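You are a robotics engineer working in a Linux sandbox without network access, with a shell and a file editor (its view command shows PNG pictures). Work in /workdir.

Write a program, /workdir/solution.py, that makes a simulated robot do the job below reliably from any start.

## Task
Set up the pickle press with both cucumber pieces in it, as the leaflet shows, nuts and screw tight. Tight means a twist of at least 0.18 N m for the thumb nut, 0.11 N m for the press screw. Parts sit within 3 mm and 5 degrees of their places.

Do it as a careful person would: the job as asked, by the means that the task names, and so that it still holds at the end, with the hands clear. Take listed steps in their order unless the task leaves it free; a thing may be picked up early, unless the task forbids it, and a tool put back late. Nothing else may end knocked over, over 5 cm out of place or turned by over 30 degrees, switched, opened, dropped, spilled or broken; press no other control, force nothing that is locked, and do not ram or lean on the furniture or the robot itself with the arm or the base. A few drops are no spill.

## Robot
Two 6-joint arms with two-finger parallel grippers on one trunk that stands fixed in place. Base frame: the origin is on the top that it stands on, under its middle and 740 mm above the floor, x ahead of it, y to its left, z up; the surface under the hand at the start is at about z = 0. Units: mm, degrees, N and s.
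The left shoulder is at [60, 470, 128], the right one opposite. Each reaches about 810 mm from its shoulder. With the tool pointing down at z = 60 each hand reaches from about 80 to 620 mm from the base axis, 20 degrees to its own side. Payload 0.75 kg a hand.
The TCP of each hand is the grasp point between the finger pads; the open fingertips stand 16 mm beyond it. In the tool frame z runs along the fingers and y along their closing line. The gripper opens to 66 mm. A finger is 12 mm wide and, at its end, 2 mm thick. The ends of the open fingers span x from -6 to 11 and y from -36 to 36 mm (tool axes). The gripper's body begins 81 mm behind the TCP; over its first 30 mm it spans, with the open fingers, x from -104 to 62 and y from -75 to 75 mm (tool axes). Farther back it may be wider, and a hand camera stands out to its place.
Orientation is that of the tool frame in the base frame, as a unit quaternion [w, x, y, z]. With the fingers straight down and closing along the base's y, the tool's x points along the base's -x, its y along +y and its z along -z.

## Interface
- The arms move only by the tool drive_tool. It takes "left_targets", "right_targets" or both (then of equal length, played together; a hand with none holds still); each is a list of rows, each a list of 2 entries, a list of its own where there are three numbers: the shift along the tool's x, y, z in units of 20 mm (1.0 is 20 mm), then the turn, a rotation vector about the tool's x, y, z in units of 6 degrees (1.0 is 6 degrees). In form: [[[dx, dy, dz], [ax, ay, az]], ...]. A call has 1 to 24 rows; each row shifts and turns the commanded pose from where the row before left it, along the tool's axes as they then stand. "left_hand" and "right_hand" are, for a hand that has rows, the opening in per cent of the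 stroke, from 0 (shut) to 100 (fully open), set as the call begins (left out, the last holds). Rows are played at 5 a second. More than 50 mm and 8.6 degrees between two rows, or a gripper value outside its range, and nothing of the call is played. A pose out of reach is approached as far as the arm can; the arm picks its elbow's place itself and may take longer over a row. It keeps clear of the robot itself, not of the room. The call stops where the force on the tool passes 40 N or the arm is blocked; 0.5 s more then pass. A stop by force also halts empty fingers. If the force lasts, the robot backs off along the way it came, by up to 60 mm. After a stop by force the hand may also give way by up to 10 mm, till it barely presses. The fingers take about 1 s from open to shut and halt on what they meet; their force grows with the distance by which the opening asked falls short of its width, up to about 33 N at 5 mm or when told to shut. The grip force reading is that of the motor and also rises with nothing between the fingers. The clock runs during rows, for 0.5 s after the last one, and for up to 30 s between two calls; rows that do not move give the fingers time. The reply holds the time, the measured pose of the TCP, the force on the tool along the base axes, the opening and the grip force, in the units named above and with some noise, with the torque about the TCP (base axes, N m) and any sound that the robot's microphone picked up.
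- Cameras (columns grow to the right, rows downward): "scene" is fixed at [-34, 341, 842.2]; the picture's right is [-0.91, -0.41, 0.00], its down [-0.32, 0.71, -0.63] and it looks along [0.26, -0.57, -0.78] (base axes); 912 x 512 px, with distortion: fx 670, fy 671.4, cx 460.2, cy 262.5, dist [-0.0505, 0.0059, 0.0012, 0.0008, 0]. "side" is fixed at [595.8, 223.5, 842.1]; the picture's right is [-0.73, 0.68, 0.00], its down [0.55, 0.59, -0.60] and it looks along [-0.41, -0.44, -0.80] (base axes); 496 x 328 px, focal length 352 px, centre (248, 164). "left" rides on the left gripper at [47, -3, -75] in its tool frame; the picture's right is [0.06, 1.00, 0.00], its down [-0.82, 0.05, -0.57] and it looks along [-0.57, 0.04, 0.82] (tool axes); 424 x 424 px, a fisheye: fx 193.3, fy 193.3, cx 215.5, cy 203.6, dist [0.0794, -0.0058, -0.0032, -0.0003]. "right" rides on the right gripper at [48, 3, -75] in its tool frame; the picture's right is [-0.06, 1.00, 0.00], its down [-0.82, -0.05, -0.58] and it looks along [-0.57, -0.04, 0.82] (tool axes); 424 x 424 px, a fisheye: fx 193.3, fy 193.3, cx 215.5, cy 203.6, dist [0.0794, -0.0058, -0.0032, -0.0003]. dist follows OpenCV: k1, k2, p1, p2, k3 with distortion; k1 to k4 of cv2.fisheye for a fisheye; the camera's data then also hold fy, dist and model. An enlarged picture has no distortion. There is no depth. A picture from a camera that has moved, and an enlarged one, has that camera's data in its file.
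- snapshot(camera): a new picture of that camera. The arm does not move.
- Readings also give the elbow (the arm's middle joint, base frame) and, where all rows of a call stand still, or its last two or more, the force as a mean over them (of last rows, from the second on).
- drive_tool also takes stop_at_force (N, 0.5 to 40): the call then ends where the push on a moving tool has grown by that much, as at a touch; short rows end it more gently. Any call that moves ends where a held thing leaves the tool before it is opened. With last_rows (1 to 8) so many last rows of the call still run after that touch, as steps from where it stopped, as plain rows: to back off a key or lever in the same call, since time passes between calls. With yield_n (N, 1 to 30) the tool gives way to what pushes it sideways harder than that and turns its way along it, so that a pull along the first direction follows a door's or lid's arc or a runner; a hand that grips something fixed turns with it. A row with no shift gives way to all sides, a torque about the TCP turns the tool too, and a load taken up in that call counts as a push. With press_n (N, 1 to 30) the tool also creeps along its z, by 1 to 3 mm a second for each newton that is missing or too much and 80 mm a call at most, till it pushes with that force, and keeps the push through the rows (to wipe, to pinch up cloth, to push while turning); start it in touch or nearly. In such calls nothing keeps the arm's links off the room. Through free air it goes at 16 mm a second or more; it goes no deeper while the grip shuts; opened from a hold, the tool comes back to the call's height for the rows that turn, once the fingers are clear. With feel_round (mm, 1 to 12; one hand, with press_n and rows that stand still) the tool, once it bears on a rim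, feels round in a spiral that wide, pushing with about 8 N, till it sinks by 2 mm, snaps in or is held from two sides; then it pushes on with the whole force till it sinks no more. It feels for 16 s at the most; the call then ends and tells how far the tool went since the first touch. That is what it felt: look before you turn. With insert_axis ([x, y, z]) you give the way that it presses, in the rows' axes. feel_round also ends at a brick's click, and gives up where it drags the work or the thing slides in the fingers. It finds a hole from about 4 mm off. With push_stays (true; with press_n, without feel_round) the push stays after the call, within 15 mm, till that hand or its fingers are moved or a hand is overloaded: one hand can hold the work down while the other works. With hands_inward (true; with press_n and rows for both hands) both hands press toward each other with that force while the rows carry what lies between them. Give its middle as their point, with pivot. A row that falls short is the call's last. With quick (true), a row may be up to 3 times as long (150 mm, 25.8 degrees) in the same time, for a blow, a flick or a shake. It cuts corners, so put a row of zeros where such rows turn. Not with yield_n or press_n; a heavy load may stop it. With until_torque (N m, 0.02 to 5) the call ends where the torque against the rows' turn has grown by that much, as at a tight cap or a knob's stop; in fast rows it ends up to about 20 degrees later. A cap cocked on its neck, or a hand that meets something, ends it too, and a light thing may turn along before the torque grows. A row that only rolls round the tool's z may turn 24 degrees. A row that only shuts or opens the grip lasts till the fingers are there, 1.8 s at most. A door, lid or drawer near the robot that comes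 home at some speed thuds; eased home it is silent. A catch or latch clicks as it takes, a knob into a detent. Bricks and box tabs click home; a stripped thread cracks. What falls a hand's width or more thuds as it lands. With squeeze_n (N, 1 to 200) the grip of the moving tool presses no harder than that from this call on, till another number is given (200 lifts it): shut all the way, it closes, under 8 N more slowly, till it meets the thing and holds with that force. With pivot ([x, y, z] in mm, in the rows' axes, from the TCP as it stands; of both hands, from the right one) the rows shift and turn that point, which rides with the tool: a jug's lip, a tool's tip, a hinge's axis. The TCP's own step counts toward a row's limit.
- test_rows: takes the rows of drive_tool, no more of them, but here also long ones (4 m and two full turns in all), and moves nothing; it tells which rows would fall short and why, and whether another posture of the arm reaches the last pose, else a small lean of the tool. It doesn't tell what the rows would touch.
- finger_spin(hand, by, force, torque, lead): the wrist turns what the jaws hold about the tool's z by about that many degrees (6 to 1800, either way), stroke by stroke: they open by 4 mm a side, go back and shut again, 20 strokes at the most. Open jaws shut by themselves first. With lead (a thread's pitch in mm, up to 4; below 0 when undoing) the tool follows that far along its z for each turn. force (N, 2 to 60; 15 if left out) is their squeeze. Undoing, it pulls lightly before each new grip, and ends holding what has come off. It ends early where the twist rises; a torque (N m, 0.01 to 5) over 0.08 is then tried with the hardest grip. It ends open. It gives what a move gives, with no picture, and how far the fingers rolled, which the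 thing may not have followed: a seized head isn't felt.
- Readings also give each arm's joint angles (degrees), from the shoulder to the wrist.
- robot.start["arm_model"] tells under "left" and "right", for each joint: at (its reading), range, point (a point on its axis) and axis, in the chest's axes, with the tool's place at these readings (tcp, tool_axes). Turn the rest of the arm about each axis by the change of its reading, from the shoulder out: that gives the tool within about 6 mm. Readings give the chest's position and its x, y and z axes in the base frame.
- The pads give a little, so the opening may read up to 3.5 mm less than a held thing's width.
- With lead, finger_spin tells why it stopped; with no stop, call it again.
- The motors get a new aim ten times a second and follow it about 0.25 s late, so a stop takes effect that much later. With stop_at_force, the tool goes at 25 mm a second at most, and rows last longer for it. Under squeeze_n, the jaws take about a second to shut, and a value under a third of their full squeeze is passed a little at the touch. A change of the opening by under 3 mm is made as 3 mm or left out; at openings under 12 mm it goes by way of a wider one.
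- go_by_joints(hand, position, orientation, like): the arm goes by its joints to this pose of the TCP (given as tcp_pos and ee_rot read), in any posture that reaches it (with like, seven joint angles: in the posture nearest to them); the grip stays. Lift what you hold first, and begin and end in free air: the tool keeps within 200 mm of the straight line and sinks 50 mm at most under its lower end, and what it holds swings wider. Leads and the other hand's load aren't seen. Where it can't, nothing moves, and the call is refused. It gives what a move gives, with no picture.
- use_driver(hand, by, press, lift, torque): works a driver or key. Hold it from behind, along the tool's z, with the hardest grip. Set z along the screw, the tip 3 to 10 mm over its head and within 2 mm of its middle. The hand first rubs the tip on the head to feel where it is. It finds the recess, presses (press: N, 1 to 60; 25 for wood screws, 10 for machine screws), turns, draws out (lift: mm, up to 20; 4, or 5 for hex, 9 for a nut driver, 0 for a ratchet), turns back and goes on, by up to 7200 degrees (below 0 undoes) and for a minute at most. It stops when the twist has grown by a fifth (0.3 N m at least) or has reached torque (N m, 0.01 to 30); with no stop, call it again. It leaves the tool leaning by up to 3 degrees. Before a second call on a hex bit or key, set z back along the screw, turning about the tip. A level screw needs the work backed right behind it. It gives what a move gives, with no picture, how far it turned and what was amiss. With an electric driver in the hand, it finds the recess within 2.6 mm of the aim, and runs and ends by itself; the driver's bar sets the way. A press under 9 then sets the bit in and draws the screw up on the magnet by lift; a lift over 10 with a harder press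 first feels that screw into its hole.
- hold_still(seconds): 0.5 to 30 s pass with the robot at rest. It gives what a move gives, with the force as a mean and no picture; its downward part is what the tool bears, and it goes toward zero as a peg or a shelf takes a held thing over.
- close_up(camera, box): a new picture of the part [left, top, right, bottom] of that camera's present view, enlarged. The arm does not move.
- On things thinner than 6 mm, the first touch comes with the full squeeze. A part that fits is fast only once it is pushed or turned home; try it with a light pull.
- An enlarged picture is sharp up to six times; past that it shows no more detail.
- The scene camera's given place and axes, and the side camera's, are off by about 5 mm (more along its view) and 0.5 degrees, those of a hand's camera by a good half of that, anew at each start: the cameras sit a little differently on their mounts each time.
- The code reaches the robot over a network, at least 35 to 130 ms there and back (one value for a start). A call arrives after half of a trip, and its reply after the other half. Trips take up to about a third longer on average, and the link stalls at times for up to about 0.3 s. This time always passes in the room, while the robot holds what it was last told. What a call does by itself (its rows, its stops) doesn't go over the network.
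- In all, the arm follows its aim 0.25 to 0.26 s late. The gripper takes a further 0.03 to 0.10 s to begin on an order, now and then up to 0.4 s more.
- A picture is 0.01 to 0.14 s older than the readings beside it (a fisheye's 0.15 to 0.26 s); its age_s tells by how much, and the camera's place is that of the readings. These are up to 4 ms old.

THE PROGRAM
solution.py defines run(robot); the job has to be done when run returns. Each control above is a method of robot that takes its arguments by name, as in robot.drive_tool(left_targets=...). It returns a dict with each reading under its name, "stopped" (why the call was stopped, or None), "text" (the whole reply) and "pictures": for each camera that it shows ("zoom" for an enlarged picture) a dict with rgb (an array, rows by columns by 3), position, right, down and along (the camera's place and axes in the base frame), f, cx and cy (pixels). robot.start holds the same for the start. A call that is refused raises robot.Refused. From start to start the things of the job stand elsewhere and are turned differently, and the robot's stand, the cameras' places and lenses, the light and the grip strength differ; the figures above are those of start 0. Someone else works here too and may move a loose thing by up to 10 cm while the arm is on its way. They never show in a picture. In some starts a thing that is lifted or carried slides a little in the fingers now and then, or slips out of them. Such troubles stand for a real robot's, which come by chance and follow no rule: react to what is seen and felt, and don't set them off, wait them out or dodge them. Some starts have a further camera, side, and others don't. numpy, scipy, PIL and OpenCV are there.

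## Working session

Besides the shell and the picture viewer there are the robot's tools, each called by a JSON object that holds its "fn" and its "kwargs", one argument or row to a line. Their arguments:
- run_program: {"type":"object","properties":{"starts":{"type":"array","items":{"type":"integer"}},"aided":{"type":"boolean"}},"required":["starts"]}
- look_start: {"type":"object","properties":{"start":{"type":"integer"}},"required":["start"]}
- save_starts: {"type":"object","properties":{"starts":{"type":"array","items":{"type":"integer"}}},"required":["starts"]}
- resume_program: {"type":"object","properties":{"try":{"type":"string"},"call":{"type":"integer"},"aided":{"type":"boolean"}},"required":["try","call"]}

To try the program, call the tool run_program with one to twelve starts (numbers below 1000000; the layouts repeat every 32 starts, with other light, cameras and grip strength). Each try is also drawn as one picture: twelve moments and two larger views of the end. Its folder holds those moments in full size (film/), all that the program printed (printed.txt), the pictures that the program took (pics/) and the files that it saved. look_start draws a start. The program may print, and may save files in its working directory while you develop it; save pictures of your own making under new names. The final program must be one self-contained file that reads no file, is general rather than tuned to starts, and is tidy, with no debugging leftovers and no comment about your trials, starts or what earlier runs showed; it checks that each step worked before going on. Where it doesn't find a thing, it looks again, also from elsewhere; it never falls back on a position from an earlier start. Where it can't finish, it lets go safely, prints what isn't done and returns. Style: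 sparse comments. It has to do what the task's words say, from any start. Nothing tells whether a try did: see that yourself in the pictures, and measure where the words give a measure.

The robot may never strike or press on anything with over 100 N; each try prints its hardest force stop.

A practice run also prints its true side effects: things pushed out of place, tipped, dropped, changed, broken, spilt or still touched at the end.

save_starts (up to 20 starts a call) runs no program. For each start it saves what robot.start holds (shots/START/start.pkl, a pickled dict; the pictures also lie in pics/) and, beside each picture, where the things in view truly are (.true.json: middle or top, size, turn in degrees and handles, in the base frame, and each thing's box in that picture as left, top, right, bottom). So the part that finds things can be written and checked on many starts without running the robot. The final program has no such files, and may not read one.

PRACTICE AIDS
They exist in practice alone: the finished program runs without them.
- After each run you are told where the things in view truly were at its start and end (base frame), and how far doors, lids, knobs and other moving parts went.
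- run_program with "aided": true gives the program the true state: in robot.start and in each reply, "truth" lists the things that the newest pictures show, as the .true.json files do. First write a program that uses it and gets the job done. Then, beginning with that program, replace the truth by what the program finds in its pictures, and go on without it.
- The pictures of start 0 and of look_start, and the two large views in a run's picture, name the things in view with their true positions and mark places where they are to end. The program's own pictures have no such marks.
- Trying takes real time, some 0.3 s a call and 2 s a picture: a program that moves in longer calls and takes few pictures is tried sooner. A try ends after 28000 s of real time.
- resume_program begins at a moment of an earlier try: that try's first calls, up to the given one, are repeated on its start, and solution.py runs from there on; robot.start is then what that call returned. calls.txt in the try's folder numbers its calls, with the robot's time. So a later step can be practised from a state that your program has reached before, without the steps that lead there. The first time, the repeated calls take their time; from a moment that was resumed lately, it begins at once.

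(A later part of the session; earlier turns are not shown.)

```bash
cd /workdir && cat src/50_arm.py src/60_survey.py
```

```text
# ---------------------------------------------------------------- the room

class Room:
    """What is known to stand round the robot."""

    def __init__(self):
        self.parts, self.hands, self.frame = [], [], None
        self.fixtures = [Thing("trunk", pose(), solids=[(104, 104, 52, 0, 70, 0, 0), (64, 64, 32, 0, 900, 0, 0)])] + [
            Thing("mount", shift(60, y, 0), solids=[(216, 212, 85, 0, 93, 0, 0), (140, 140, 70, 0, 160, 0, 0),
                                                    (110, 90, 5, 0, 80, -110, 0)]) for y in (-470, 470)]

    def all(self, kind):
        return [t for t in self.parts if t.kind == kind]

    def without(self, *things):
        return [t for t in self.parts if t not in things]

    def edge(self):
        """The room is known to be free only a little beyond the parts and the right arm's mount."""
        return min([t.p[1] for t in self.parts] + [-470]) - 92

    def gaps(self, balls, skip=()):
        """For each obstacle, how far each set of balls keeps from it; the last is the leaflet's possible place."""
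        P, r = balls[..., :3], balls[..., 3]
        x, y, z = np.moveaxis(P, -1, 0)
        gaps = [t.distance(P) for t in self.without(*skip) + self.hands + self.fixtures]
        gaps.append(y - self.edge())
        fx, fy = self.frame.p[:2] if self.frame else (np.inf, 0)
        gaps.append(np.maximum.reduce([(fx + 88 - x) * 0.89 + z * 0.45, np.abs(y - fy) - 300, z - 270]))
        return np.minimum((np.array(gaps) - r).min(-1), 1e3)


# ---------------------------------------------------------------- moving an arm

STILL = [[0, 0, 0], [0, 0, 0]]
OPEN = 66.0
# By how much a joint's aim has to lead it, going backward and forward; its growth with reach; how far it may vary.
LAG = np.array([(-0.17, -2.22, -0.6, 0, -0.2, 0), (0.14, -0.2, 0.15, 0, -0.2, 0)])
LAG_REACH = np.array([(0, -2.1, 0, 0, 0, 0), (0, -1.1, 0, 0, 0, 0)])
LAG_RANGE = vec(0.25, 0.7, 0.8, 0.3, 0.6, 0.2)
WRIST = np.arange(6) > 2  # these joints stick and slip by coarse steps
ROUGH, FAIR, FINE = vec(2, 2, 3, 2, 2, 2), vec(0.8, 0.8, 1.5, 1, 1, 1), vec(0.4, 0.4, 1.5, 1, 1, 2)


class Arm:
    """One arm. Its joints lag behind their aim by friction and sag, which are learned as it goes."""

    def __init__(self, robot, name, room):
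        self.robot, self.name, self.room = robot, name, room
        self.side = 1 if name == "left" else -1
        self.shoulder = vec(60, 470 * self.side, 128)
        self.held = self.grip = self.grasp = self.gain = None
        self.read(robot.start)
        self.rig = Rig(self.shoulder, inv(chain(self.shoulder, self.q)[0]) @ camera_pose(robot.start["pictures"][name]))
        self.aim, self.aim_known = self.q.copy(), False
        self.lag, self.way, self.failures = LAG.copy(), np.zeros(6), []

    def read(self, reply):
        self.reply, self.width = reply, float(reply[self.name + "_gripper_width"])
        self.force, self.twist = vec(*reply[self.name + "_force"]), reply[self.name + "_ft_torque"][2]
        q = np.delete(reply[self.name + "_joint angles"], 2) * vec(-self.side, 1, 1, -self.side, 1, -self.side)
        tcp = pose(reply[self.name + "_tcp_pos"], Rotation.from_quat(np.roll(reply[self.name + "_ee_rot"], -1)).as_matrix())
        J = twists(self.shoulder, q)
        self.q = q + np.linalg.solve(J.T @ J + np.eye(6), J.T @ between(chain(self.shoulder, q)[0], tcp))
        if self.held:
            self.held.T = self.T @ inv(self.grasp)

    @property
    def T(self):
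        return self.rig.tool(self.q)

    def reaches(self, T, margin=0.0):
        q = self.rig.solve(T)
        return bool(np.all((q > Q_LOW + margin) & (q < Q_HIGH - margin))) and self.elbow_room(q) > 0

    def elbow_room(self, q):
        """How far the top of the upper arm, which swings back for near poses, keeps from the room's edge."""
        return self.shoulder[1] + UPPER * np.sin(np.radians(q[1])) * np.sin(np.radians(q[0])) - 32 - self.room.edge()

    def balls(self, q, load):
        """The hand with its load and the forearm, as balls."""
        T, _, points = chain(self.shoulder, q + self.rig.offsets(q))
        centres = np.vstack([apply(T, load[:, :3]), np.linspace(points[3], points[2], 5)[1:]])
        return np.column_stack([centres, np.r_[load[:, 3], 28, 28, 28, 35]])

    def load(self, width):
        if not self.held:
            return hand_balls(width)
        skin = apply(inv(self.grasp), self.held.skin())
        return np.vstack([hand_balls(width), np.column_stack([skin, np.zeros(len(skin))])])

    def drive(self, rows, opening=None, **options):
        """Tells whether all the rows were played."""
        if opening is not None:
            options[self.name + "_hand"] = float(np.clip(100 * opening / OPEN, 0, 100))
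        for first in range(0, len(rows), 24):
            self.read(self.robot.drive_tool(**{self.name + "_targets": rows[first:first + 24]}, **options))
            if self.reply["stopped"] or "out of reach" in self.reply["text"]:
                self.forget_aim()
                return False
        return True

    def lags(self, q):
        return self.lag + LAG_REACH * self.rig.levers(q)[0]

    def forget_aim(self):
        self.aim, self.aim_known, self.way = self.q + self.lags(self.q).mean(0), False, np.zeros(6)

    def regain_aim(self):
        """In free air: gives the arm an absolute aim again."""
        if not self.aim_known:
            aim = self.q + self.lags(self.q).mean(0)
            T = chain(self.shoulder, aim)[0]
            try:
                reply = self.robot.go_by_joints(
                    hand=self.name, position=T[:3, 3].tolist(), like=list(self.reply[self.name + "_joint angles"]),
                    orientation=np.roll(Rotation.from_matrix(T[:3, :3]).as_quat(), 1).tolist())
            except self.robot.Refused:
                return
            self.aim, self.aim_known = aim, True
            self.read(reply)

    def rows_along(self, aims, pace):
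        """Rows that take the aim through these joint angles, at no more than pace mm a row."""
        dense = [self.aim]
        for q in aims:
            dense += list(np.linspace(dense[-1], q, 2 + int(np.abs(q - dense[-1]).max() / 3))[1:])
        poses = [chain(self.shoulder, q)[0] for q in dense]
        steps = np.array([between(A, B) for A, B in zip(poses, poses[1:])])
        cost = np.max([norm(steps[:, :3], axis=1) / pace, norm(steps[:, 3:], axis=1) / 7.5,
                       np.abs(np.diff(dense, axis=0)).max(1) / 9], axis=0)
        total = np.r_[0, np.cumsum(cost + 1e-9)]
        rows, A = [], poses[0]
        for s in np.linspace(0, total[-1], 2 + int(total[-1]))[1:]:
            B = chain(self.shoulder, np.array([np.interp(s, total, column) for column in np.transpose(dense)]))[0]
            step, A = inv(A) @ B, B
            rows.append([(step[:3, 3] / 20).tolist(), (rotvec(step) / 6).tolist()])
        self.aim = dense[-1]
        return rows

    def leading_rows(self, legs, pace):
        """Rows that take the joints through the legs' angles; also which joints they use, and where these end."""
        at, used, rows = self.q.copy(), WRIST.copy(), []
        for leg in legs:
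            aims = []
            for q in leg:
                moves = np.abs(q - at) > 0.02
                self.way[moves], at[moves] = np.sign(q - at)[moves], q[moves]
                used |= moves
                aims.append(np.where(used, at + np.choose(self.way > 0, self.lags(at)), self.aim))
            rows += self.rows_along(aims, pace) + [STILL]
        return rows, used, at

    def resting_rows(self, press=0.0):
        """Rows that aim at the middle of the friction, so that the arm rests; the shoulder bears down by press."""
        self.way = np.zeros(6)
        return self.rows_along([np.where(WRIST, self.aim, self.q + self.lags(self.q).mean(0) + (0, press, 0, 0, 0, 0))], 40)

    def rolling_rows(self, by, pace=23.5):
        count = 1 + int(abs(by) / pace)
        self.aim = self.aim + vec(0, 0, 0, 0, 0, by)
        return [[[0, 0, 0], [0, 0, by / count / 6]]] * count

    def play(self, legs, pace=40, still=2, learn=True, **options):
        rows, used, at = self.leading_rows(legs, pace)
        if not self.drive(rows + [STILL] * (still - 1), **options):
            return False
        if learn and self.aim_known:
            share = np.where(WRIST, 0.25, 0.8 * used * np.array([self.way < 0, self.way > 0]))
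            self.lag = np.clip(self.lag + share * (at - self.q), LAG - LAG_RANGE, LAG + LAG_RANGE)
        return True

    def line(self, A, B):
        steps = 1 + int(max(norm(between(A, B)[:3]) / 8, norm(between(A, B)[3:]) / 4))
        return [self.rig.solve(self.within_reach(blend(A, B, s))) for s in np.linspace(0, 1, steps + 1)[1:]]

    def within_reach(self, T, bend=Q_LOW[2]):
        """T, moved toward the shoulder or away from it, and leaned, as far as the arm needs."""
        inward = np.r_[unit((self.shoulder - T[:3, 3] + HAND * T[:3, 2])[:2]), 0]
        for _ in range(200):
            q = self.rig.solve(T)
            if q[2] <= bend or self.elbow_room(q) <= 0:
                T = shift(*inward * (1.5 if q[2] <= bend else -3)) @ T
            elif q[4] > Q_HIGH[4]:
                T = nudge(T, np.r_[0, 0, 0, -0.5 * chain(self.shoulder, q)[1][4]])
            else:
                break
        return T

    def leaning(self, T):
        """T, leaned about the TCP as far as the arm needs to reach it with ease."""
        axis = np.cross(unit((T[:3, 3] - self.shoulder) * (1, 1, 0)), (0, 0, 1))
        poses = [nudge(T, np.r_[0, 0, 0, axis * lean]) for lean in sorted(range(-30, 31, 3), key=abs)]
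        return next((P for P in poses if self.reaches(P, 8)), self.within_reach(T))

    def go(self, *poses, **options):
        return self.play([self.line(A, B) for A, B in zip((self.T,) + poses, poses)], **options)

    def miss(self, T, tip):
        """The twist that is lacking to T, and the twist that each joint gives, both at a point of the tool."""
        J, lever = twists(self.shoulder, self.q), self.T[:3, :3] @ tip
        J[:3] += np.radians(np.cross(J[3:].T, lever)).T
        return between(self.T @ pose(tip), T @ pose(tip)), J

    def settle(self, T, tolerance, rounds=6, tip=vec(0, 0, 16)):
        """Small moves, each by those joints that promise the least error, until the tool is at T."""
        for left in range(rounds, -1, -1):
            error, J = self.miss(T, tip)
            error, J, options = error / tolerance, J / tolerance[:, None], []
            if np.abs(error).max() < 1 or not left:
                return bool(np.abs(error).max() < 1)
            for use in itertools.product((0, 1), repeat=6):
                K = J * use
                dq = np.linalg.solve(K.T @ K + 1e-3 * np.eye(6), K.T @ error)
                jitter = np.where(WRIST, 0.15, 0.04 + 0.08 * np.ptp(LAG, axis=0) * (dq * self.way < 0))
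                options.append((norm(error - K @ dq) ** 2 + norm(K * jitter) ** 2, dq))
            if not self.play([[self.q + min(options[1:], key=lambda o: o[0])[1]]]):
                return False

    def dip(self, T, tip):
        """The leg of a short move of a point of the tool to its place in T, with the wrist held still."""
        error, J = self.miss(T, tip)
        step = np.r_[np.linalg.solve(J[:3, :3], error[:3]), 0, 0, 0]
        return [self.q + step * share for share in (0.5, 1)]

    def sink(self, T, tip=vec(0, 0, 16), near=2.5):
        """Goes down to T, pushing harder while it stays short; tells whether it got there."""
        for more in (0, 3, 7):
            if -self.miss(T, tip)[0][2] < near or not self.play([self.dip(shift(z=-more) @ T, tip)], pace=5, learn=False):
                break
        return -self.miss(T, tip)[0][2] < near

    def rolled(self, T):
        """T, turned about its z to where the last joint stands now."""
        return T @ turn(z=self.q[5] - self.rig.solve(T)[5])

    def route(self, T, width):
        """The lowest way up, over and down to T that keeps clear of everything, or else the clearest."""
        here, load, best = self.T, self.load(width), None
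        for z, lean in itertools.product(np.arange(min(max(here[2, 3], T[2, 3]), 260), 345, 20), (False, True)):
            raised = [shift(z=max(0, z - P[2, 3])) @ P for P in (here, T)]
            A, B = (self.leaning(P) if lean else self.within_reach(P, Q_LOW[2] + 10) for P in raised)
            if lean and np.allclose([A, B], raised):
                continue
            a, b = self.rig.solve(A), self.rig.solve(B)
            over = list(np.linspace(a, b, 2 + int(np.abs(b - a).max() / 3)))[1:]
            legs = [self.line(here, A)] * int(norm(between(here, A)) > 3) + [over]
            legs += [self.line(B, T)] * int(norm(between(B, T)) > 0.01)
            lack = self.tightness([self.q] + [q for leg in legs for q in leg], load)
            if best is None or lack < best[0] - 1:
                best = lack, legs
            if lack < 1:
                break
        return best[1]

    def tightness(self, path, load):
        """How much clearance a path lacks; right at its ends it may be as near to things as the ends are."""
        balls = np.array([self.balls(q, load) for q in path])
        gaps = np.vstack([self.room.gaps(balls, [self.held]), (balls[..., 2] - balls[..., 3]).min(1)])
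        xy = np.array([self.rig.tool(q)[:2, 3] for q in path])
        need = np.minimum(*(gaps[:, [end]] - 3 + norm(xy - xy[end], axis=1) / 2 for end in (0, -1)))
        limits = 10 * np.max(path[1:] - Q_HIGH), -5 - min(map(self.elbow_room, path))
        return np.maximum(0, np.r_[(np.minimum(need, 24) - gaps).max(1), limits]).sum()

    def travel(self, T, opening=None, still=2):
        """Goes to T through free air, more slowly after a stop; it ends early where it loses its load."""
        width = self.width
        for pace in (32 if self.held else 45, 20, 12):
            self.regain_aim()
            if self.play(self.route(T, max(self.width, opening or 0)), pace, still, opening=opening):
                return
            if self.held and self.width < width / 2:
                return
            self.lift(30, pace=15, learn=False)
        raise Failed(f"the {self.name} arm is held up on its way")

    def lift(self, height, **options):
        return self.go(shift(z=height) @ self.T, **options)

    def fingers(self, opening, **options):
        self.drive([STILL] * 2, opening, **options)

    def look(self):
        view = View(self.robot.snapshot(camera=self.name)["pictures"][self.name], self.rig, self.q, self.width)
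        self.gain = view.gain
        return view

    def magnify(self, view, points):
        """An enlarged picture of that part of the view which holds the points."""
        uv = np.clip(view.project(points), 0, view.size - 1)
        half = np.clip(np.ptp(uv, axis=0).max() / 2 + 8, 36, 150)
        middle = np.clip((uv.min(0) + uv.max(0)) / 2, half, view.size - 1 - half)
        reply = self.robot.close_up(camera=self.name, box=[int(v) for v in np.r_[middle - half, middle + half]])
        return View(reply["pictures"]["zoom"], self.rig, self.q, self.width, self.gain)

    def vantage(self, point, distance, yaw=0.0, sway=0.0, slant=0.0, offset=35.0):
        """A clear pose with the point in the open part of the picture; the tool leans if it has to."""
        outward, load = heading(point - self.shoulder), self.load(OPEN)
        for lean, extra, more in itertools.product(sorted(range(-35, 50, 7), key=abs), (0, 40, 80), (0, 30, -30)):
            R = turn(z=outward) @ turn(y=-slant - lean) @ turn(x=sway) @ turn(z=yaw + more) @ DOWN
            T = pose(point) @ R @ shift(-offset, 0, -distance - extra)
            if self.reaches(T, 8) and self.room.gaps(self.balls(self.rig.solve(T), load), [self.held]).min() > 15:
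                return T
        return None


# ---------------------------------------------------------------- getting to know the table

WANTED = (("cucumber", 2), ("board", 1), ("screw", 1), ("yoke", 1), ("lid", 1), ("stand", 1), ("nut", 2), ("dish", 1),
          ("cartridge", 1))
BYSTANDERS = ("board", "stand", "cartridge")
SLACK = vec(0.15, 0.15, 0.15, 0.06, 0.06, 0.06)
# Places to look at (x, y toward the arm's own side, the hand's turn) so that the whole table is seen.
LOOKOUTS = ((370, 430, 50), (310, 300, -30), (180, 290, 0), (150, 140, -30), (330, 130, 20))
MORE_LOOKOUTS = ((260, 420, -40), (470, 330, 0), (480, 170, -40), (430, 40, 30), (270, 30, -40), (260, 190, 60), (90, 220, 40))


class Survey:
    """Finds the parts, and with them how each arm and camera truly lies."""

    def __init__(self, robot):
        self.robot, self.room = robot, Room()
        self.arms = [Arm(robot, name, self.room) for name in ("right", "left")]
        self.views = []

    @staticmethod
    def look_round(arm, lookouts):
        views = []
        for x, y, yaw in lookouts:
            T = arm.vantage(vec(x, y * arm.side, 0), 270, -yaw * arm.side)
            if T is not None:
                arm.travel(T, OPEN, still=4)
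                views.append(arm.look())
        return views

    @staticmethod
    def park(arm):
        T = shift(300, 390 * arm.side, 290) @ DOWN
        if norm(between(arm.T, T)[:3]) > 40:
            arm.travel(arm.rolled(T) if arm.held else T, None if arm.held else OPEN)

    @staticmethod
    def locate_camera(arm, views):
        """Takes the camera's place on the hand from where the open fingers show."""
        rig, shifts = arm.rig, []
        for view in views:
            fingers = Fingers(view)
            fit([view], [fingers], (10, 6, 3, 1.5, 1))
            shifts += [(inv(view.tool) @ fingers.T)[:3, 3]] * (fingers.support > 0.75)
        if not shifts:
            raise Failed(f"the {arm.name} hand's camera does not show the fingers")
        rig.x[8:11] -= np.median(shifts, 0)
        rig.mean[8:11], rig.sigma[8:11] = rig.x[8:11], 0.2
        for view in views:
            view.place()
            view.mask = view.hand_mask(view.tool, view.width)

    def sight_frame(self, view):
        area = around(self.room.frame.p, 220) if self.room.frame else TABLE
        for score, x, y, yaw in candidates("frame", [view], (), area, 0, 2):
            frame = Thing("frame", flat(x, y, 0, yaw), vec(30, 30, 20, 5, 5, 20))
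            fit([view], [frame], (20, 12, 6, 3, 2))
            if score > 0.5 and frame.support > 0.8 and frame.seen > 110:
                return frame
        return None

    def add_frame_view(self, view):
        """Lays the view onto the frame, then lets the arm's figures take up the difference."""
        seen, room = self.sight_frame(view), self.room
        if seen is None:
            return False
        if room.frame is None:
            room.frame = Thing("frame", flat(*seen.p[:2], 0, heading(seen.T[:3, 0])))
            room.parts.append(room.frame)
        view.lay_onto(room.frame, nearest(halves(seen.T), room.frame.T))
        self.views.append(view)
        fit(self.views, [room.frame], (3, 2), slack=SLACK, calibrate=True)
        return True

    def calibrate(self, arm):
        spare = self.look_round(arm, LOOKOUTS)
        self.locate_camera(arm, spare)
        if not (self.room.frame or any(map(self.add_frame_view, spare))):
            raise Failed("the press frame was not found")
        good = 0
        for yaw, sway, distance in ((0, 0, 250), (65, 16, 230), (-65, -16, 230), (-20, 20, 210), (20, -20, 270),
                                    (90, 0, 260), (-90, 0, 260), (0, 0, 300)):
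            T = arm.vantage(self.room.frame.p, distance, yaw, sway)
            if T is not None and good < 5 and T[2, 3] > 170:
                arm.travel(T, still=4)
                good += self.add_frame_view(arm.look())
        if good < 3:
            raise Failed(f"the {arm.name} hand's camera did not get a clear view of the frame")
        self.park(arm)
        return [v for v in spare if v not in self.views]

    def identify(self):
        """Adds the things that the views show; returns the kinds that the job needs and still lacks."""
        room = self.room
        for kind, count in WANTED:
            for _ in range(count - len(room.all(kind))):
                room.parts += find(kind, self.views, room.parts, count=3)[:1]
        return [kind for kind, count in WANTED if len(room.all(kind)) < count and kind not in BYSTANDERS]

    def survey(self):
        for arm in self.arms:
            self.park(arm)
        spare = [view for arm in self.arms for view in self.calibrate(arm)]
        for view in spare:
            view.place()
        self.views += spare
        room, lacking = self.room, self.identify()
        for arm in self.arms:
            if lacking:
                self.views += self.look_round(arm, MORE_LOOKOUTS)
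                self.park(arm)
                lacking = self.identify()
        if lacking:
            raise Failed(f"the {lacking[0]} was not found")
        marks = [t for t in room.parts if t.kind in ("frame", "dish", "lid", "yoke", "stand", "cucumber") and t.support > 0.5]
        fit(self.views, marks, (6, 3, 2, 1.5), room.parts, SLACK, calibrate=True)
        for thing in room.without(*marks):
            fit(best_views(self.views, thing, 4), [thing], (6, 3, 2), room.parts)
        self.views = []
```

```bash
cd /workdir && cat src/30_fit.py src/40_find.py src/70_plan.py
```

```text
# ---------------------------------------------------------------- fitting outlines to pictures

def hidden(P, origin, thing, others):
    """Which points lie behind something, seen from origin."""
    d = origin - P
    steps = np.minimum(np.geomspace(2.5, 160, 26)[None, :], norm(d, axis=1)[:, None])
    Q = P[:, None] + unit(d)[:, None] * steps[..., None]
    out = thing.distance(Q).min(1) < -1.0
    for other in others:
        if other is not thing and other.distance(P).min() < 160:
            out |= other.distance(Q).min(1) < 0.5
    return out


def strength(profile, look, step, width):
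    """How much the colours along each search line look like the wanted edge, place by place."""
    lag = int(round((1 if look in ("steel", "tip", "bead", "dark", "hole") else 1.5) / step))
    rise = np.roll(profile, -lag, 1) - np.roll(profile, lag, 1)
    rise /= np.clip(profile.mean((1, 2), keepdims=True) / 120, 0.5, 1)
    if look in ("steel", "tip"):
        return norm(rise, axis=2) * 0.6
    rise = rise @ np.float32(LOOKS[look])
    if look == "bead":
        half, at = np.round(np.maximum(width, 2) / 2 / step).astype(int)[:, None], np.arange(rise.shape[1])
        inner, outer = (np.take_along_axis(rise, (at + s * half) % len(at), 1) for s in (-1, 1))
        return 1.5 * np.sqrt(np.maximum(-inner, 0) * np.maximum(outer, 0))
    return rise


def match_edges(view, thing, reach, others):
    """Finds the thing's edges within reach (mm) of where its pose puts them."""
    mask = view.mask * (thing.kind != "fingers")
    groups = [g for g in thing.edges(view.origin) if len(g[0]) and (g[3] != "tip" or reach < 3.1)]
    if not groups:
        return None
    local, tangent, outward = (np.vstack([g[k] for g in groups]) for k in range(3))
    group = np.concatenate([np.full(len(g[0]), k) for k, g in enumerate(groups)])
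    P, R = apply(thing.T, local), thing.T[:3, :3]
    uv = view.project(P)
    keep = view.inside(uv)
    if keep.any():
        keep[keep] = (sample(mask, uv[keep][:, None])[:, 0] == 0) & ~hidden(P[keep], view.origin, thing, others)
    if keep.sum() < 4:
        return None
    local, P, uv, group = local[keep], P[keep], uv[keep], group[keep]
    along = (view.project(P + 0.1 * tangent[keep] @ R.T) - uv) * 10
    normal = unit(along[:, ::-1] * (1, -1))
    normal *= np.sign(((view.project(P + 0.1 * outward[keep] @ R.T) - uv) * normal).sum(1))[:, None]
    across = unit(np.cross(P - view.origin, tangent[keep] @ R.T))
    scale = norm(view.project(P + 0.1 * across) - uv, axis=1) * 10
    span = float(np.clip(reach * np.median(scale), 1.5, 70))
    step = 0.5 if span < 10 else 1.0
    pad = 3 + (1.6 * scale.max() if thing.kind == "dish" else 0)
    s = np.arange(-int((span + pad) / step), int((span + pad) / step) + 1) * step
    lines = uv[:, None] + s[None, :, None] * normal[:, None]
    profile = sum(sample(view.rgb, lines + k * unit(along)[:, None]) for k in (-1, 0, 1)) / 3
    score = np.zeros(lines.shape[:2], np.float32)
    for k, g in enumerate(groups):
        if (group == k).any():
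            score[group == k] = strength(profile[group == k], g[3], step, 3 * scale[group == k])
    peak = (score >= np.roll(score, 1, 1)) & (score > np.roll(score, -1, 1)) & (np.abs(s) <= span)
    peak &= view.inside(lines) & (sample(mask, lines) == 0)
    best = np.clip((score * peak * (1 - 0.5 * (s / span) ** 2)).argmax(1), 1, len(s) - 2)
    a, b, c = (score[np.arange(len(best)), best + k] for k in (-1, 0, 1))
    offset = s[best] + step * np.clip((a - c) / (2 * (a - 2 * b + c) - 1e-6), -0.5, 0.5)
    found = (b > 11) & peak[np.arange(len(best)), best]
    lobed = np.array([g[3] == "red" for g in groups])[group]
    noise, near = np.hypot(0.9, scale * np.where(lobed, LOBES, 0.3)), np.hypot(1, scale * np.where(lobed, LOBES, 0.8))
    return dict(view=view, thing=thing, local=local, target=uv + offset[:, None] * normal, normal=normal,
                found=found, scale=scale, span=span, noise=noise, near=near, group=group)


def scan(view, thing, others, reach, step, yaws=(0,)):
    """The thing's pose, shifted and turned on its floor, in which its edges best meet those of the picture."""
    groups = [g for g in thing.edges(view.origin) if g[3] in LOOKS]
    local, outward = (np.vstack([g[k] for g in groups]) for k in (0, 2))
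    looks = np.vstack([np.tile(np.float32(LOOKS[g[3]]), (len(g[0]), 1)) for g in groups])
    keep = np.flatnonzero(~hidden(apply(thing.T, local), view.origin, thing, others))
    keep, best = keep[::1 + len(keep) // 70], (0, thing.T)
    shifts = np.mgrid[-reach:reach + 0.1:step, -reach:reach + 0.1:step, 0:1].reshape(3, -1).T
    for yaw in yaws if len(keep) else ():
        T = nudge(thing.T, vec(0, 0, 0, 0, 0, yaw))
        inner, outer = (view.project(apply(T, local[keep] + s * outward[keep]) + shifts[:, None]) for s in (-step, step))
        rise = ((sample(view.rgb, outer) - sample(view.rgb, inner)) * looks[keep]).sum(-1)
        score = (np.clip(rise, -10, 35) * (view.shows(inner) & view.shows(outer))).sum(1)
        best = max(best, (score.max(), pose(shifts[score.argmax()]) @ T), key=lambda b: b[0])
    return best[1]


def misses(m):
    return ((m["view"].project(apply(m["thing"].T, m["local"])) - m["target"]) * m["normal"]).sum(1)


def fit(views, things, reaches, others=(), slack=None, calibrate=False):
    """Moves the things (and, if asked, the cameras) until their edges lie on those of the pictures."""
    rigs = list({id(v.rig): v.rig for v in views if v.rig}.values()) if calibrate else []
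    loose = list(views) if slack is not None else []
    at, size = {}, 0
    for item in list(things) + loose + rigs:
        at[id(item)] = slice(size, size + (14 if isinstance(item, Rig) else 6))
        size = at[id(item)].stop
    begin = [t.T for t in things]
    sigma = np.concatenate([t.sigma for t in things] + [slack if v.rig else vec(5, 5, 5, 0.5, 0.5, 0.5) for v in loose]
                           + [r.sigma for r in rigs])
    axes = np.eye(size)
    for t in things:
        axes[at[id(t)], at[id(t)]] = np.kron(np.eye(2), t.axes)
    prior = axes @ np.diag(sigma ** -2.0) @ axes.T
    for reach in reaches:
        matches = [match_edges(v, t, reach, others) for v in views for t in things]
        matches = [m for m in matches if m]
        for narrow in (2, 3.5, 5):
            drift = np.concatenate([between(T, t.T) for T, t in zip(begin, things)] + [v.slack for v in loose]
                                   + [r.x - r.mean for r in rigs])
            H, g = prior.copy(), prior @ drift
            by_rig = {id(v): v.rig.jacobian(v.q) for v in views if v.rig and calibrate}
            for m in matches:
                view, thing = m["view"], m["thing"]
                P = apply(thing.T, m["local"])
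                uv, r = view.project(P), misses(m)
                pull = np.column_stack([((view.project(P + 0.05 * e) - uv) * m["normal"]).sum(1) * 20 for e in np.eye(3)])
                J = np.zeros((len(P), size))
                J[:, at[id(thing)]] = np.hstack([pull, np.radians(np.cross(P - thing.p, pull))])
                by_view = -np.hstack([pull, np.radians(np.cross(P - view.origin, pull))])
                if loose:
                    J[:, at[id(view)]] = by_view
                if id(view) in by_rig:
                    J[:, at[id(view.rig)]] = by_view @ by_rig[id(view)]
                w = m["found"] / (1 + (r / np.maximum(m["span"] / narrow, 0.6 * m["noise"])) ** 2) ** 2 / m["noise"] ** 2
                H += J.T @ (J * w[:, None])
                g += J.T @ (w * r)
            move = -np.linalg.solve(H, g)
            for t in things:
                t.T = nudge(t.T, move[at[id(t)]])
            for r in rigs:
                r.x = r.x + move[at[id(r)]]
            for v in loose:
                v.slack = v.slack + move[at[id(v)]]
            for v in views:
                v.place()
    spread = np.sqrt(np.diag(np.linalg.inv(H)))
    for t in things:
        good = [m["found"] & (np.abs(misses(m)) < m["near"]) for m in matches if m["thing"] is t]
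        t.seen = int(sum(g.sum() for g in good))
        t.support = t.seen / max(1, sum(len(g) for g in good))
        t.spread = spread[at[id(t)]]
    return matches


# ---------------------------------------------------------------- finding things

TABLE = (-60, 620, -620, 440)

# colour, height at which it shows, length, width, corner radius, turn after which it looks the same
PATTERNS = {
    "frame": ("wood", 16, 226, 132, 2, 180), "yoke": ("wood", 12, 216, 36, 1, 180), "lid": ("wood", 6, 118, 74, 8, 180),
    "stand": ("wood", 15, 51, 51, 1, 90), "board": ("straw", 6, 100, 112, 1, 180), "nut": ("brass", 11, 28, 28, 14, 0),
    "cucumber": ("green", 15, 98, 30, 4, 180), "screw": ("red", 21, 25, 41, 5, 180), "cartridge": ("blue", 75, 54, 54, 27, 0),
    "dish": ("bead", DISH_H - 1.5, DISH_L - 3, DISH_W - 3, 8.5, 180),
}


def colour_maps(view):
    """How much each pixel looks like each material, and which pixels show the table's things at all."""
    if view.colours is None:
        hue, sat, val = cv2.split(cv2.cvtColor(view.rgb / 255, cv2.COLOR_RGB2HSV))
        hue = (hue + 60) % 360 - 60

        def over(v, level, soft):
            return np.clip((v - level) / soft + 0.5, 0, 1)

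        def shade(low, high, saturation):
            return over(hue, low, 4) * over(-hue, -high, 4) * over(sat, saturation, 0.1) * over(val, 0.2, 0.1)

        size = 2 * int(max(2, view.f[0] / 80)) + 1
        red, blue = view.rgb[..., 0], view.rgb[..., 2]
        dark, cool = (cv2.morphologyEx(v, cv2.MORPH_BLACKHAT, np.ones((size, size))) for v in (red, red - blue))
        bead = over(dark, 12, 12) * over(cool, 5, 6) * over(blue - red, -10, 10)
        maps = dict(
            wood=shade(16, 40, 0.2), brass=shade(39, 60, 0.55), green=shade(72, 140, 0.22), red=shade(-18, 12, 0.35),
            straw=shade(41, 64, 0.22), blue=shade(190, 220, 0.42), bead=cv2.dilate(bead, np.ones((2, 2))),
            clear=(view.mask == 0) & ((val > 0.24) | (sat > 0.35)))
        view.colours = {name: np.uint8(share * 255) for name, share in maps.items()}
    return view.colours


def plan_view(views, colour, cells):
    """The share of a colour at these points, over all the views, and where any view sees them."""
    total = weight = np.zeros(cells.shape[:2], np.float32)
    for view in views:
        uv, maps, ray = view.project(cells), colour_maps(view), view.origin - cells
        steep = np.clip(unit(ray)[..., 2] - 0.45, 0, 1)
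        w = view.inside(uv) * (sample(maps["clear"], uv) / 255) * steep * view.f[0] / norm(ray, axis=-1)
        total, weight = total + w * sample(maps[colour], uv) / 255, weight + w
    return np.float32(total / (weight + 1e-6)), np.float32(weight > 0.01)


def candidates(kind, views, others, area, floor, count):
    """The likeliest places of a thing that lies on this floor: (score, x, y, yaw)."""
    colour, height, length, width, r, period = PATTERNS[kind]
    cell = 2.5 if kind == "dish" else np.clip(length / 30, 2.5, 5)
    x, y = np.meshgrid(np.arange(area[0], area[1], cell), np.arange(area[2], area[3], cell), indexing="ij")
    cells = np.dstack([x, y, np.full_like(x, floor + height)])
    share, seen = plan_view(views, colour, cells)
    for other in others:
        if other.kind in PATTERNS and other.kind != "dish" and floor < 1 and other.p[2] < 30:
            level = cells * (1, 1, 0) + (0, 0, other.p[2] + (other.kind not in ("cucumber", "screw")))
            if other.kind != "board" or kind == "nut":
                seen *= other.distance(level) > 1
    half = int((np.hypot(length, width) / 2 + 14) / cell)
    grid = np.dstack([*np.mgrid[-half:half + 1, -half:half + 1] * cell, np.zeros((2 * half + 1,) * 2)])
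    best, turned = np.full_like(share, -1), np.zeros_like(share)
    for yaw in np.arange(0, period or 1, 5 if length > 100 else 9):
        d = prism_distance(apply(turn(z=-yaw), grid), (length, width, r, -999, 999, 0, 0))
        inner, outer = (np.abs(d) < 2.2, np.abs(np.abs(d) - 9) < 3) if kind == "dish" else (d < -1, np.abs(d - 8) < 4)
        (a, na), (b, nb) = ([cv2.filter2D(m, -1, np.float32(k / k.sum()), borderType=cv2.BORDER_CONSTANT)
                             for m in (share * seen, seen)] for k in (inner, outer))
        score = a / np.maximum(na, 0.7) - b / np.maximum(nb, 0.3)
        turned[score > best] = yaw
        best = np.maximum(best, score)
    out = []
    while len(out) < count and best.max() > 0.15:
        i = np.unravel_index(best.argmax(), best.shape)
        out.append((best[i], x[i], y[i], turned[i]))
        best[np.hypot(x - x[i], y - y[i]) < max(0.7 * min(length, width), 0.3 * length)] = -1
    return out


def lying(kind, x, y, floor, yaw, fallen):
    """The ways in which a thing may lie whose colour shows at this place."""
    if kind == "nut" and fallen:
        ways = [(flat(x, y, floor, yaw), RESTING)] + [
            (flat(x, y, floor + 13, way) @ turn(y=90) @ shift(z=-9), RESTING) for way in range(0, 360, 30)]
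    elif kind == "cucumber":
        ways = [(flat(x, y, floor + CUCUMBER_R + 1, yaw) @ turn(y=90), vec(30, 30, 3, 4, 4, 20))]
    elif kind == "screw":
        ways = [(flat(x, y, floor + 21, yaw + flip) @ turn(y=-lean), vec(30, 30, 1, 1.5, 1.5, 20))
                for flip in (0, 180) for lean in (90, 68)] + [(shift(x, y, floor + KNOB_HALF) @ turn(x=180), RESTING)]
    else:
        ways = [(flat(x, y, floor, yaw), RESTING)]
    return [Thing(kind, T, sigma) for T, sigma in ways]


def best_views(views, thing, count):
    def worth(view):
        uv = view.project(thing.p + np.mgrid[-1:2, -1:2, 0:1].reshape(3, -1).T * min(PATTERNS[thing.kind][2:4]) / 2)
        return view.shows(uv).mean() * view.f[0] / norm(view.origin - thing.p) * unit(view.origin - thing.p)[2]
    return sorted(views, key=worth, reverse=True)[:count]


def find(kind, views, others=(), area=TABLE, floor=0.0, count=4, fallen=False):
    """Things of this kind whose outlines fit the views, the most convincing first."""
    found = []
    for score, x, y, yaw in candidates(kind, views, others, area, floor, count):
        ways = lying(kind, x, y, floor, yaw, fallen)
        for thing in ways:
            fit(best_views(views, thing, 4), [thing], (8, 4, 2), others)
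            if kind == "nut" and thing.support > 0.75:
                break
        thing = max(ways, key=lambda t: t.support)
        thing.score = score
        if thing.support > 0.35 and thing.seen >= 12 and norm(thing.p[:2] - (x, y)) < 20:
            found.append(thing)
    return sorted(found, key=lambda t: -t.score * t.support)


def right_way(view, nut):
    """The pose of a nut that lies flat, turned over if need be: only its underside shows the round hub."""
    middle = apply(nut.T, (0, 0, NUT_H / 2))
    if 45 < tilt(nut.T) < 135 or unit(view.origin - middle)[2] < 0.75:
        return nut.T
    r, a = np.mgrid[6.3:10.5:0.3, 0:2 * np.pi:0.036]
    face = sample(view.rgb, view.project(middle + np.dstack([r * np.cos(a), r * np.sin(a), 0 * r + NUT_H / 2])))
    hub = np.abs(np.diff(face, axis=0)).mean() > 1.35 * np.abs(np.diff(face, axis=1)).mean()
    return nut.T if hub == (tilt(nut.T) > 90) else nut.T @ shift(z=NUT_H) @ turn(x=180)


# ---------------------------------------------------------------- choosing grips

HOVER = 50.0
COMFORT = {"cucumber": 3, "screw": 25}  # the room that the hand likes to have round it at the part's goal
LEANS = ((0, 0), (16, 4), (-16, 4), (28, 8), (-28, 8))
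TIPPING = ((40, -50, 0), (-50, 40, 12), (0, 0, 25), (20, 20, 30), (-20, -20, 30))  # first lean, last lean, cost

# G is the tool's pose in the part's frame; a grip that is not final serves only to move the part elsewhere.
Grip = namedtuple("Grip", "G opening width cost final")
Move = namedtuple("Move", "cost arm grip goal final")
NO_MOVE = Move(np.inf, None, None, None, False)


def pinch(x, y, z, yaw, lean):
    """The tool from above with its fingertips at this place, leaning about the closing line."""
    return flat(x, y, z + 0.09 * abs(lean), yaw) @ DOWN @ shift(z=-4) @ turn(y=lean) @ shift(z=-12)


def unrolled(thing):
    """The pose of a cucumber or screw with its y axis level; a screw may also stand on its knob."""
    axis = thing.T[:3, 2]
    if thing.kind == "cucumber":
        return flat(*thing.p, heading(axis)) @ turn(y=tilt(thing.T))
    if thing.kind == "screw" and axis[2] < -0.8:
        return flat(*thing.p, heading(thing.p - (60, np.copysign(470, thing.p[1]), 0))) @ turn(x=180)
    if thing.kind == "screw":
        return flat(*thing.p, heading(-axis)) @ turn(y=-tilt(thing.T))
    return thing.T


def screw_grips():
    """The screw can be stood up only with the hand leaning over its knob and the camera on the side of its shaft."""
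    grips = []
    for flip, roll in itertools.product((0, 180), (0, 20, -20)):
        def at(z, lean, back):
            return shift(z=z) @ turn(z=roll) @ turn(y=90 - lean) @ turn(z=flip) @ DOWN @ shift(-3, 0, -back)

        for (lean, cost), opening in itertools.product(LEANS, (52,) if roll else (60, 51)):
            final = flip == 180 and lean > 20
            cost = cost * (not final) + (60 - opening) / 3 + abs(roll) / 3
            grips.append(Grip(at(0, lean, 9 if roll else 3), opening, 42, cost, final))
        grips += [Grip(at(-28, lean, 6), 26, 12, 4 + abs(roll) / 5 - lean / 4, False) for lean in (0, -20, -45)]
    return grips


def grips_of(thing):
    kind, rounds, grips = thing.kind, range(0, 360, 20), []
    if kind == "screw":
        return screw_grips()
    for lean, cost in LEANS + ((4, 2), (-4, 2)) * (kind == "nut"):
        if kind == "dish":
            walls = [(x, s * (DISH_W - DISH_WALL) / 2, 0, abs(x) / 10) for s in (-1, 1) for x in (-20, 0, 20)]
            walls += [(s * (DISH_L - DISH_WALL) / 2, 0, 90, 12) for s in (-1, 1)]
            grips += [Grip(pinch(x, y, DISH_H - 24, yaw + flip, lean), 26, DISH_WALL, cost + more, True)
                      for x, y, yaw, more in walls for flip in (0, 180)]
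        elif kind == "cucumber":
            grips += [Grip(turn(y=-90) @ turn(x=roll) @ pinch(x, 0, -7, flip, lean), opening, 30,
                           cost + abs(x) / 6 + abs(roll) / 5 + (48 - opening) / 3, True)
                      for x in (0, -25, 25) for flip in (0, 180) for roll, opening in ((0, 48), (0, 38), (15, 40), (-15, 40))]
        elif kind == "yoke":
            grips += [Grip(turn(z=flip) @ pinch(x, 0, 3, 0, lean), 52, 34, cost + abs(x - 20) / 8, True)
                      for x in (-45, -20, 0, 20, 45) for flip in (0, 180)]
        else:
            grips += [Grip(pinch(0, 0, 12 if kind == "lid" else 5, yaw, lean) @ shift(-2), 46, 28, cost,
                           kind == "lid" or abs(lean) < 5) for yaw in rounds]
    return grips


def awkwardness(arm, T, opening, skip, comfort=12.0):
    """What speaks against a pose of the hand; infinite if it cannot be taken."""
    if not arm.reaches(T) or not arm.reaches(shift(z=6) @ T):
        return np.inf
    q = arm.rig.solve(T)
    balls = arm.balls(q, hand_balls(opening))
    body = balls[balls[:, 3] > 0]
    if tilt(T) < 160:
        balls = np.vstack([balls, body - np.r_[HOVER * T[:3, 2], 0]])
    gaps = arm.room.gaps(balls, skip)
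    tight = min(gaps[:-1].min(), (body[:, 2] - body[:, 3]).min() - 6)
    if tight < 0.5:
        return np.inf
    limits = np.minimum(q - Q_LOW, Q_HIGH - q)
    return (18 * max(0, 1 - tight / comfort) ** 2 + max(0, 15 - gaps[-1]) / 4 + np.maximum(0, 12 - limits).sum() / 3
            + max(0, 15 - arm.elbow_room(q)) / 4 + abs(q[5]) / 90 + 10 * sum(norm(between(T, F)) < 14 for F in arm.failures))


def free_spots(room, thing):
    """Places on the table where the thing has room, the best first."""
    skin, spots = thing.skin(), []
    base = {"cucumber": shift(z=CUCUMBER_R) @ turn(y=90), "screw": shift(z=21) @ turn(y=-90)}.get(thing.kind, pose())
    turned = [turn(z=yaw) @ base for yaw in ((0,) if thing.kind == "nut" else range(0, 360, 30))]
    balls = np.array([np.column_stack([apply(T, skin), np.zeros(len(skin))]) for T in turned])
    for x, y in itertools.product(range(130, 450, 25), range(-400, 260, 25)):
        for T, gap in zip(turned, room.gaps(balls + (x, y, 0, 0), [thing]).min(0)):
            if gap > 9:
                spots.append((max(0, 40 - gap) / 3 + norm(thing.p[:2] - (x, y)) / 150, shift(x, y) @ T))
    return sorted(spots, key=lambda s: s[0])


def tipping(arms, room, nut):
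    """A quarter turn of an overturned nut toward upright, or a move to where there is room for that."""
    flipped, spots, moves = tilt(nut.T) > 135, free_spots(room, nut), []
    middle = apply(nut.T, (0, 0, 6 if flipped else 10))
    yaws = range(0, 360, 20) if flipped else heading(nut.T[:3, 2]) + vec(0, 180)

    def hand(x, y, z, yaw, lean):
        return flat(x, y, z, yaw) @ DOWN @ turn(y=lean) @ shift(-3.5, 0, -12)

    for arm in arms:
        near = [(cost, *T[:2, 3]) for cost, T in spots if 250 < norm(T[:2, 3] - arm.shoulder[:2]) < 580][:20]
        ends = [(cost + sum(awkwardness(arm, hand(x, y, 10, way, lean), 46, [nut], 30) for lean in TIPPING[0][:2]), x, y, way)
                for cost, x, y in near for way in range(0, 360, 30)]
        for (cost, x, y, way), yaw, (first, last, more) in itertools.product(sorted(ends)[:1], yaws, TIPPING):
            G = inv(nut.T) @ hand(*middle, yaw, first)
            goal = hand(x, y, 0, way, last) @ inv(G)
            if tilt(goal) < tilt(nut.T) + 45:
                goal = shift(z=-apply(goal, nut.skin())[:, 2].min()) @ goal
                start = more + awkwardness(arm, nut.T @ G, 46, [nut], 30)
                moves.append(Move(start + cost, arm, Grip(G, 46, 28, 0, False), goal, False))
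    return min(moves, key=lambda m: m.cost, default=NO_MOVE)


def plan(arms, room, thing, goals):
    """The next move of a part: straight to one of its goals, or to a spot from where that can be done."""
    if thing.kind == "nut" and tilt(thing.T) > 45:
        return tipping(arms, room, thing)
    thing.T = unrolled(thing)
    skip, comfort = room.all(thing.kind) if thing.kind == "cucumber" else [thing], COMFORT.get(thing.kind, 12)
    starts, ends, moves = [], [], []
    for arm, grip in itertools.product(arms, grips_of(thing)):
        start = grip.cost + awkwardness(arm, thing.T @ grip.G, grip.opening, [thing])
        costs = [awkwardness(arm, goal @ grip.G, grip.width + 4, skip, comfort) for goal in goals if grip.final] or [np.inf]
        starts.append((start, arm, grip))
        ends.append((min(costs) + grip.cost, arm, grip))
        moves.append(Move(start + min(costs), arm, grip, goals[np.argmin(costs)], True))
    best = min(moves, key=lambda m: m.cost)
    starts, ends = (sorted((o for o in options if o[0] < np.inf), key=lambda o: o[0])[:40] for options in (starts, ends))

    def cheapest(options, spot):
        found = np.inf, None, None
        for cost, arm, grip in options:
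            if cost < found[0] and norm(spot[:2, 3] - arm.shoulder[:2]) < 680:
                found = min(found, (cost + awkwardness(arm, spot @ grip.G, grip.opening, [thing]), arm, grip),
                            key=lambda o: o[0])
        return found

    if starts and ends and best.cost > 18 + ends[0][0]:
        tried = 0
        for cost, spot in free_spots(room, thing):
            if tried > 40 or 14 + cost + starts[0][0] + ends[0][0] > best.cost:
                break
            second = cheapest(ends, spot)[0]
            first, arm, grip = cheapest(starts, spot) if second < np.inf else (np.inf, None, None)
            tried += first < np.inf
            best = min(best, Move(14 + cost + first + second, arm, grip, spot, False), key=lambda m: m.cost)
    return best


def dragging(arms, room, thing):
    """An arm, its pose with the fingertips on top of a part that is hemmed in, and the shift that frees the part most."""
    skin = apply(thing.T, thing.skin())
    balls, top = np.column_stack([skin, np.zeros(len(skin))]), skin[:, 2].max()

    def freedom(way):
        gaps = room.gaps(balls + np.outer((0, 0.15, 0.4, 0.7, 1), np.r_[way, 0])[:, None], [thing]).min(0)
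        return min(gaps[-1], 30) + 5 * min(0, gaps.min() - gaps[0])

    way = max((apply(turn(z=a), (length, 0, 0)) for length in (25, 45) for a in range(0, 360, 15)), key=freedom)
    poses = [flat(*thing.p[:2], top, yaw) @ DOWN @ shift(-4, 0, -16) for yaw in range(0, 360, 15)]
    cost, arm, T = min(((awkwardness(arm, T, 20, [thing]) + awkwardness(arm, pose(way) @ T, 20, [thing]), arm, T)
                        for arm in arms for T in poses), key=lambda o: o[0])
    if cost == np.inf:
        raise Failed(f"no hand can get at the {thing.kind}")
    return arm, inv(thing.T) @ T, pose(way)
```

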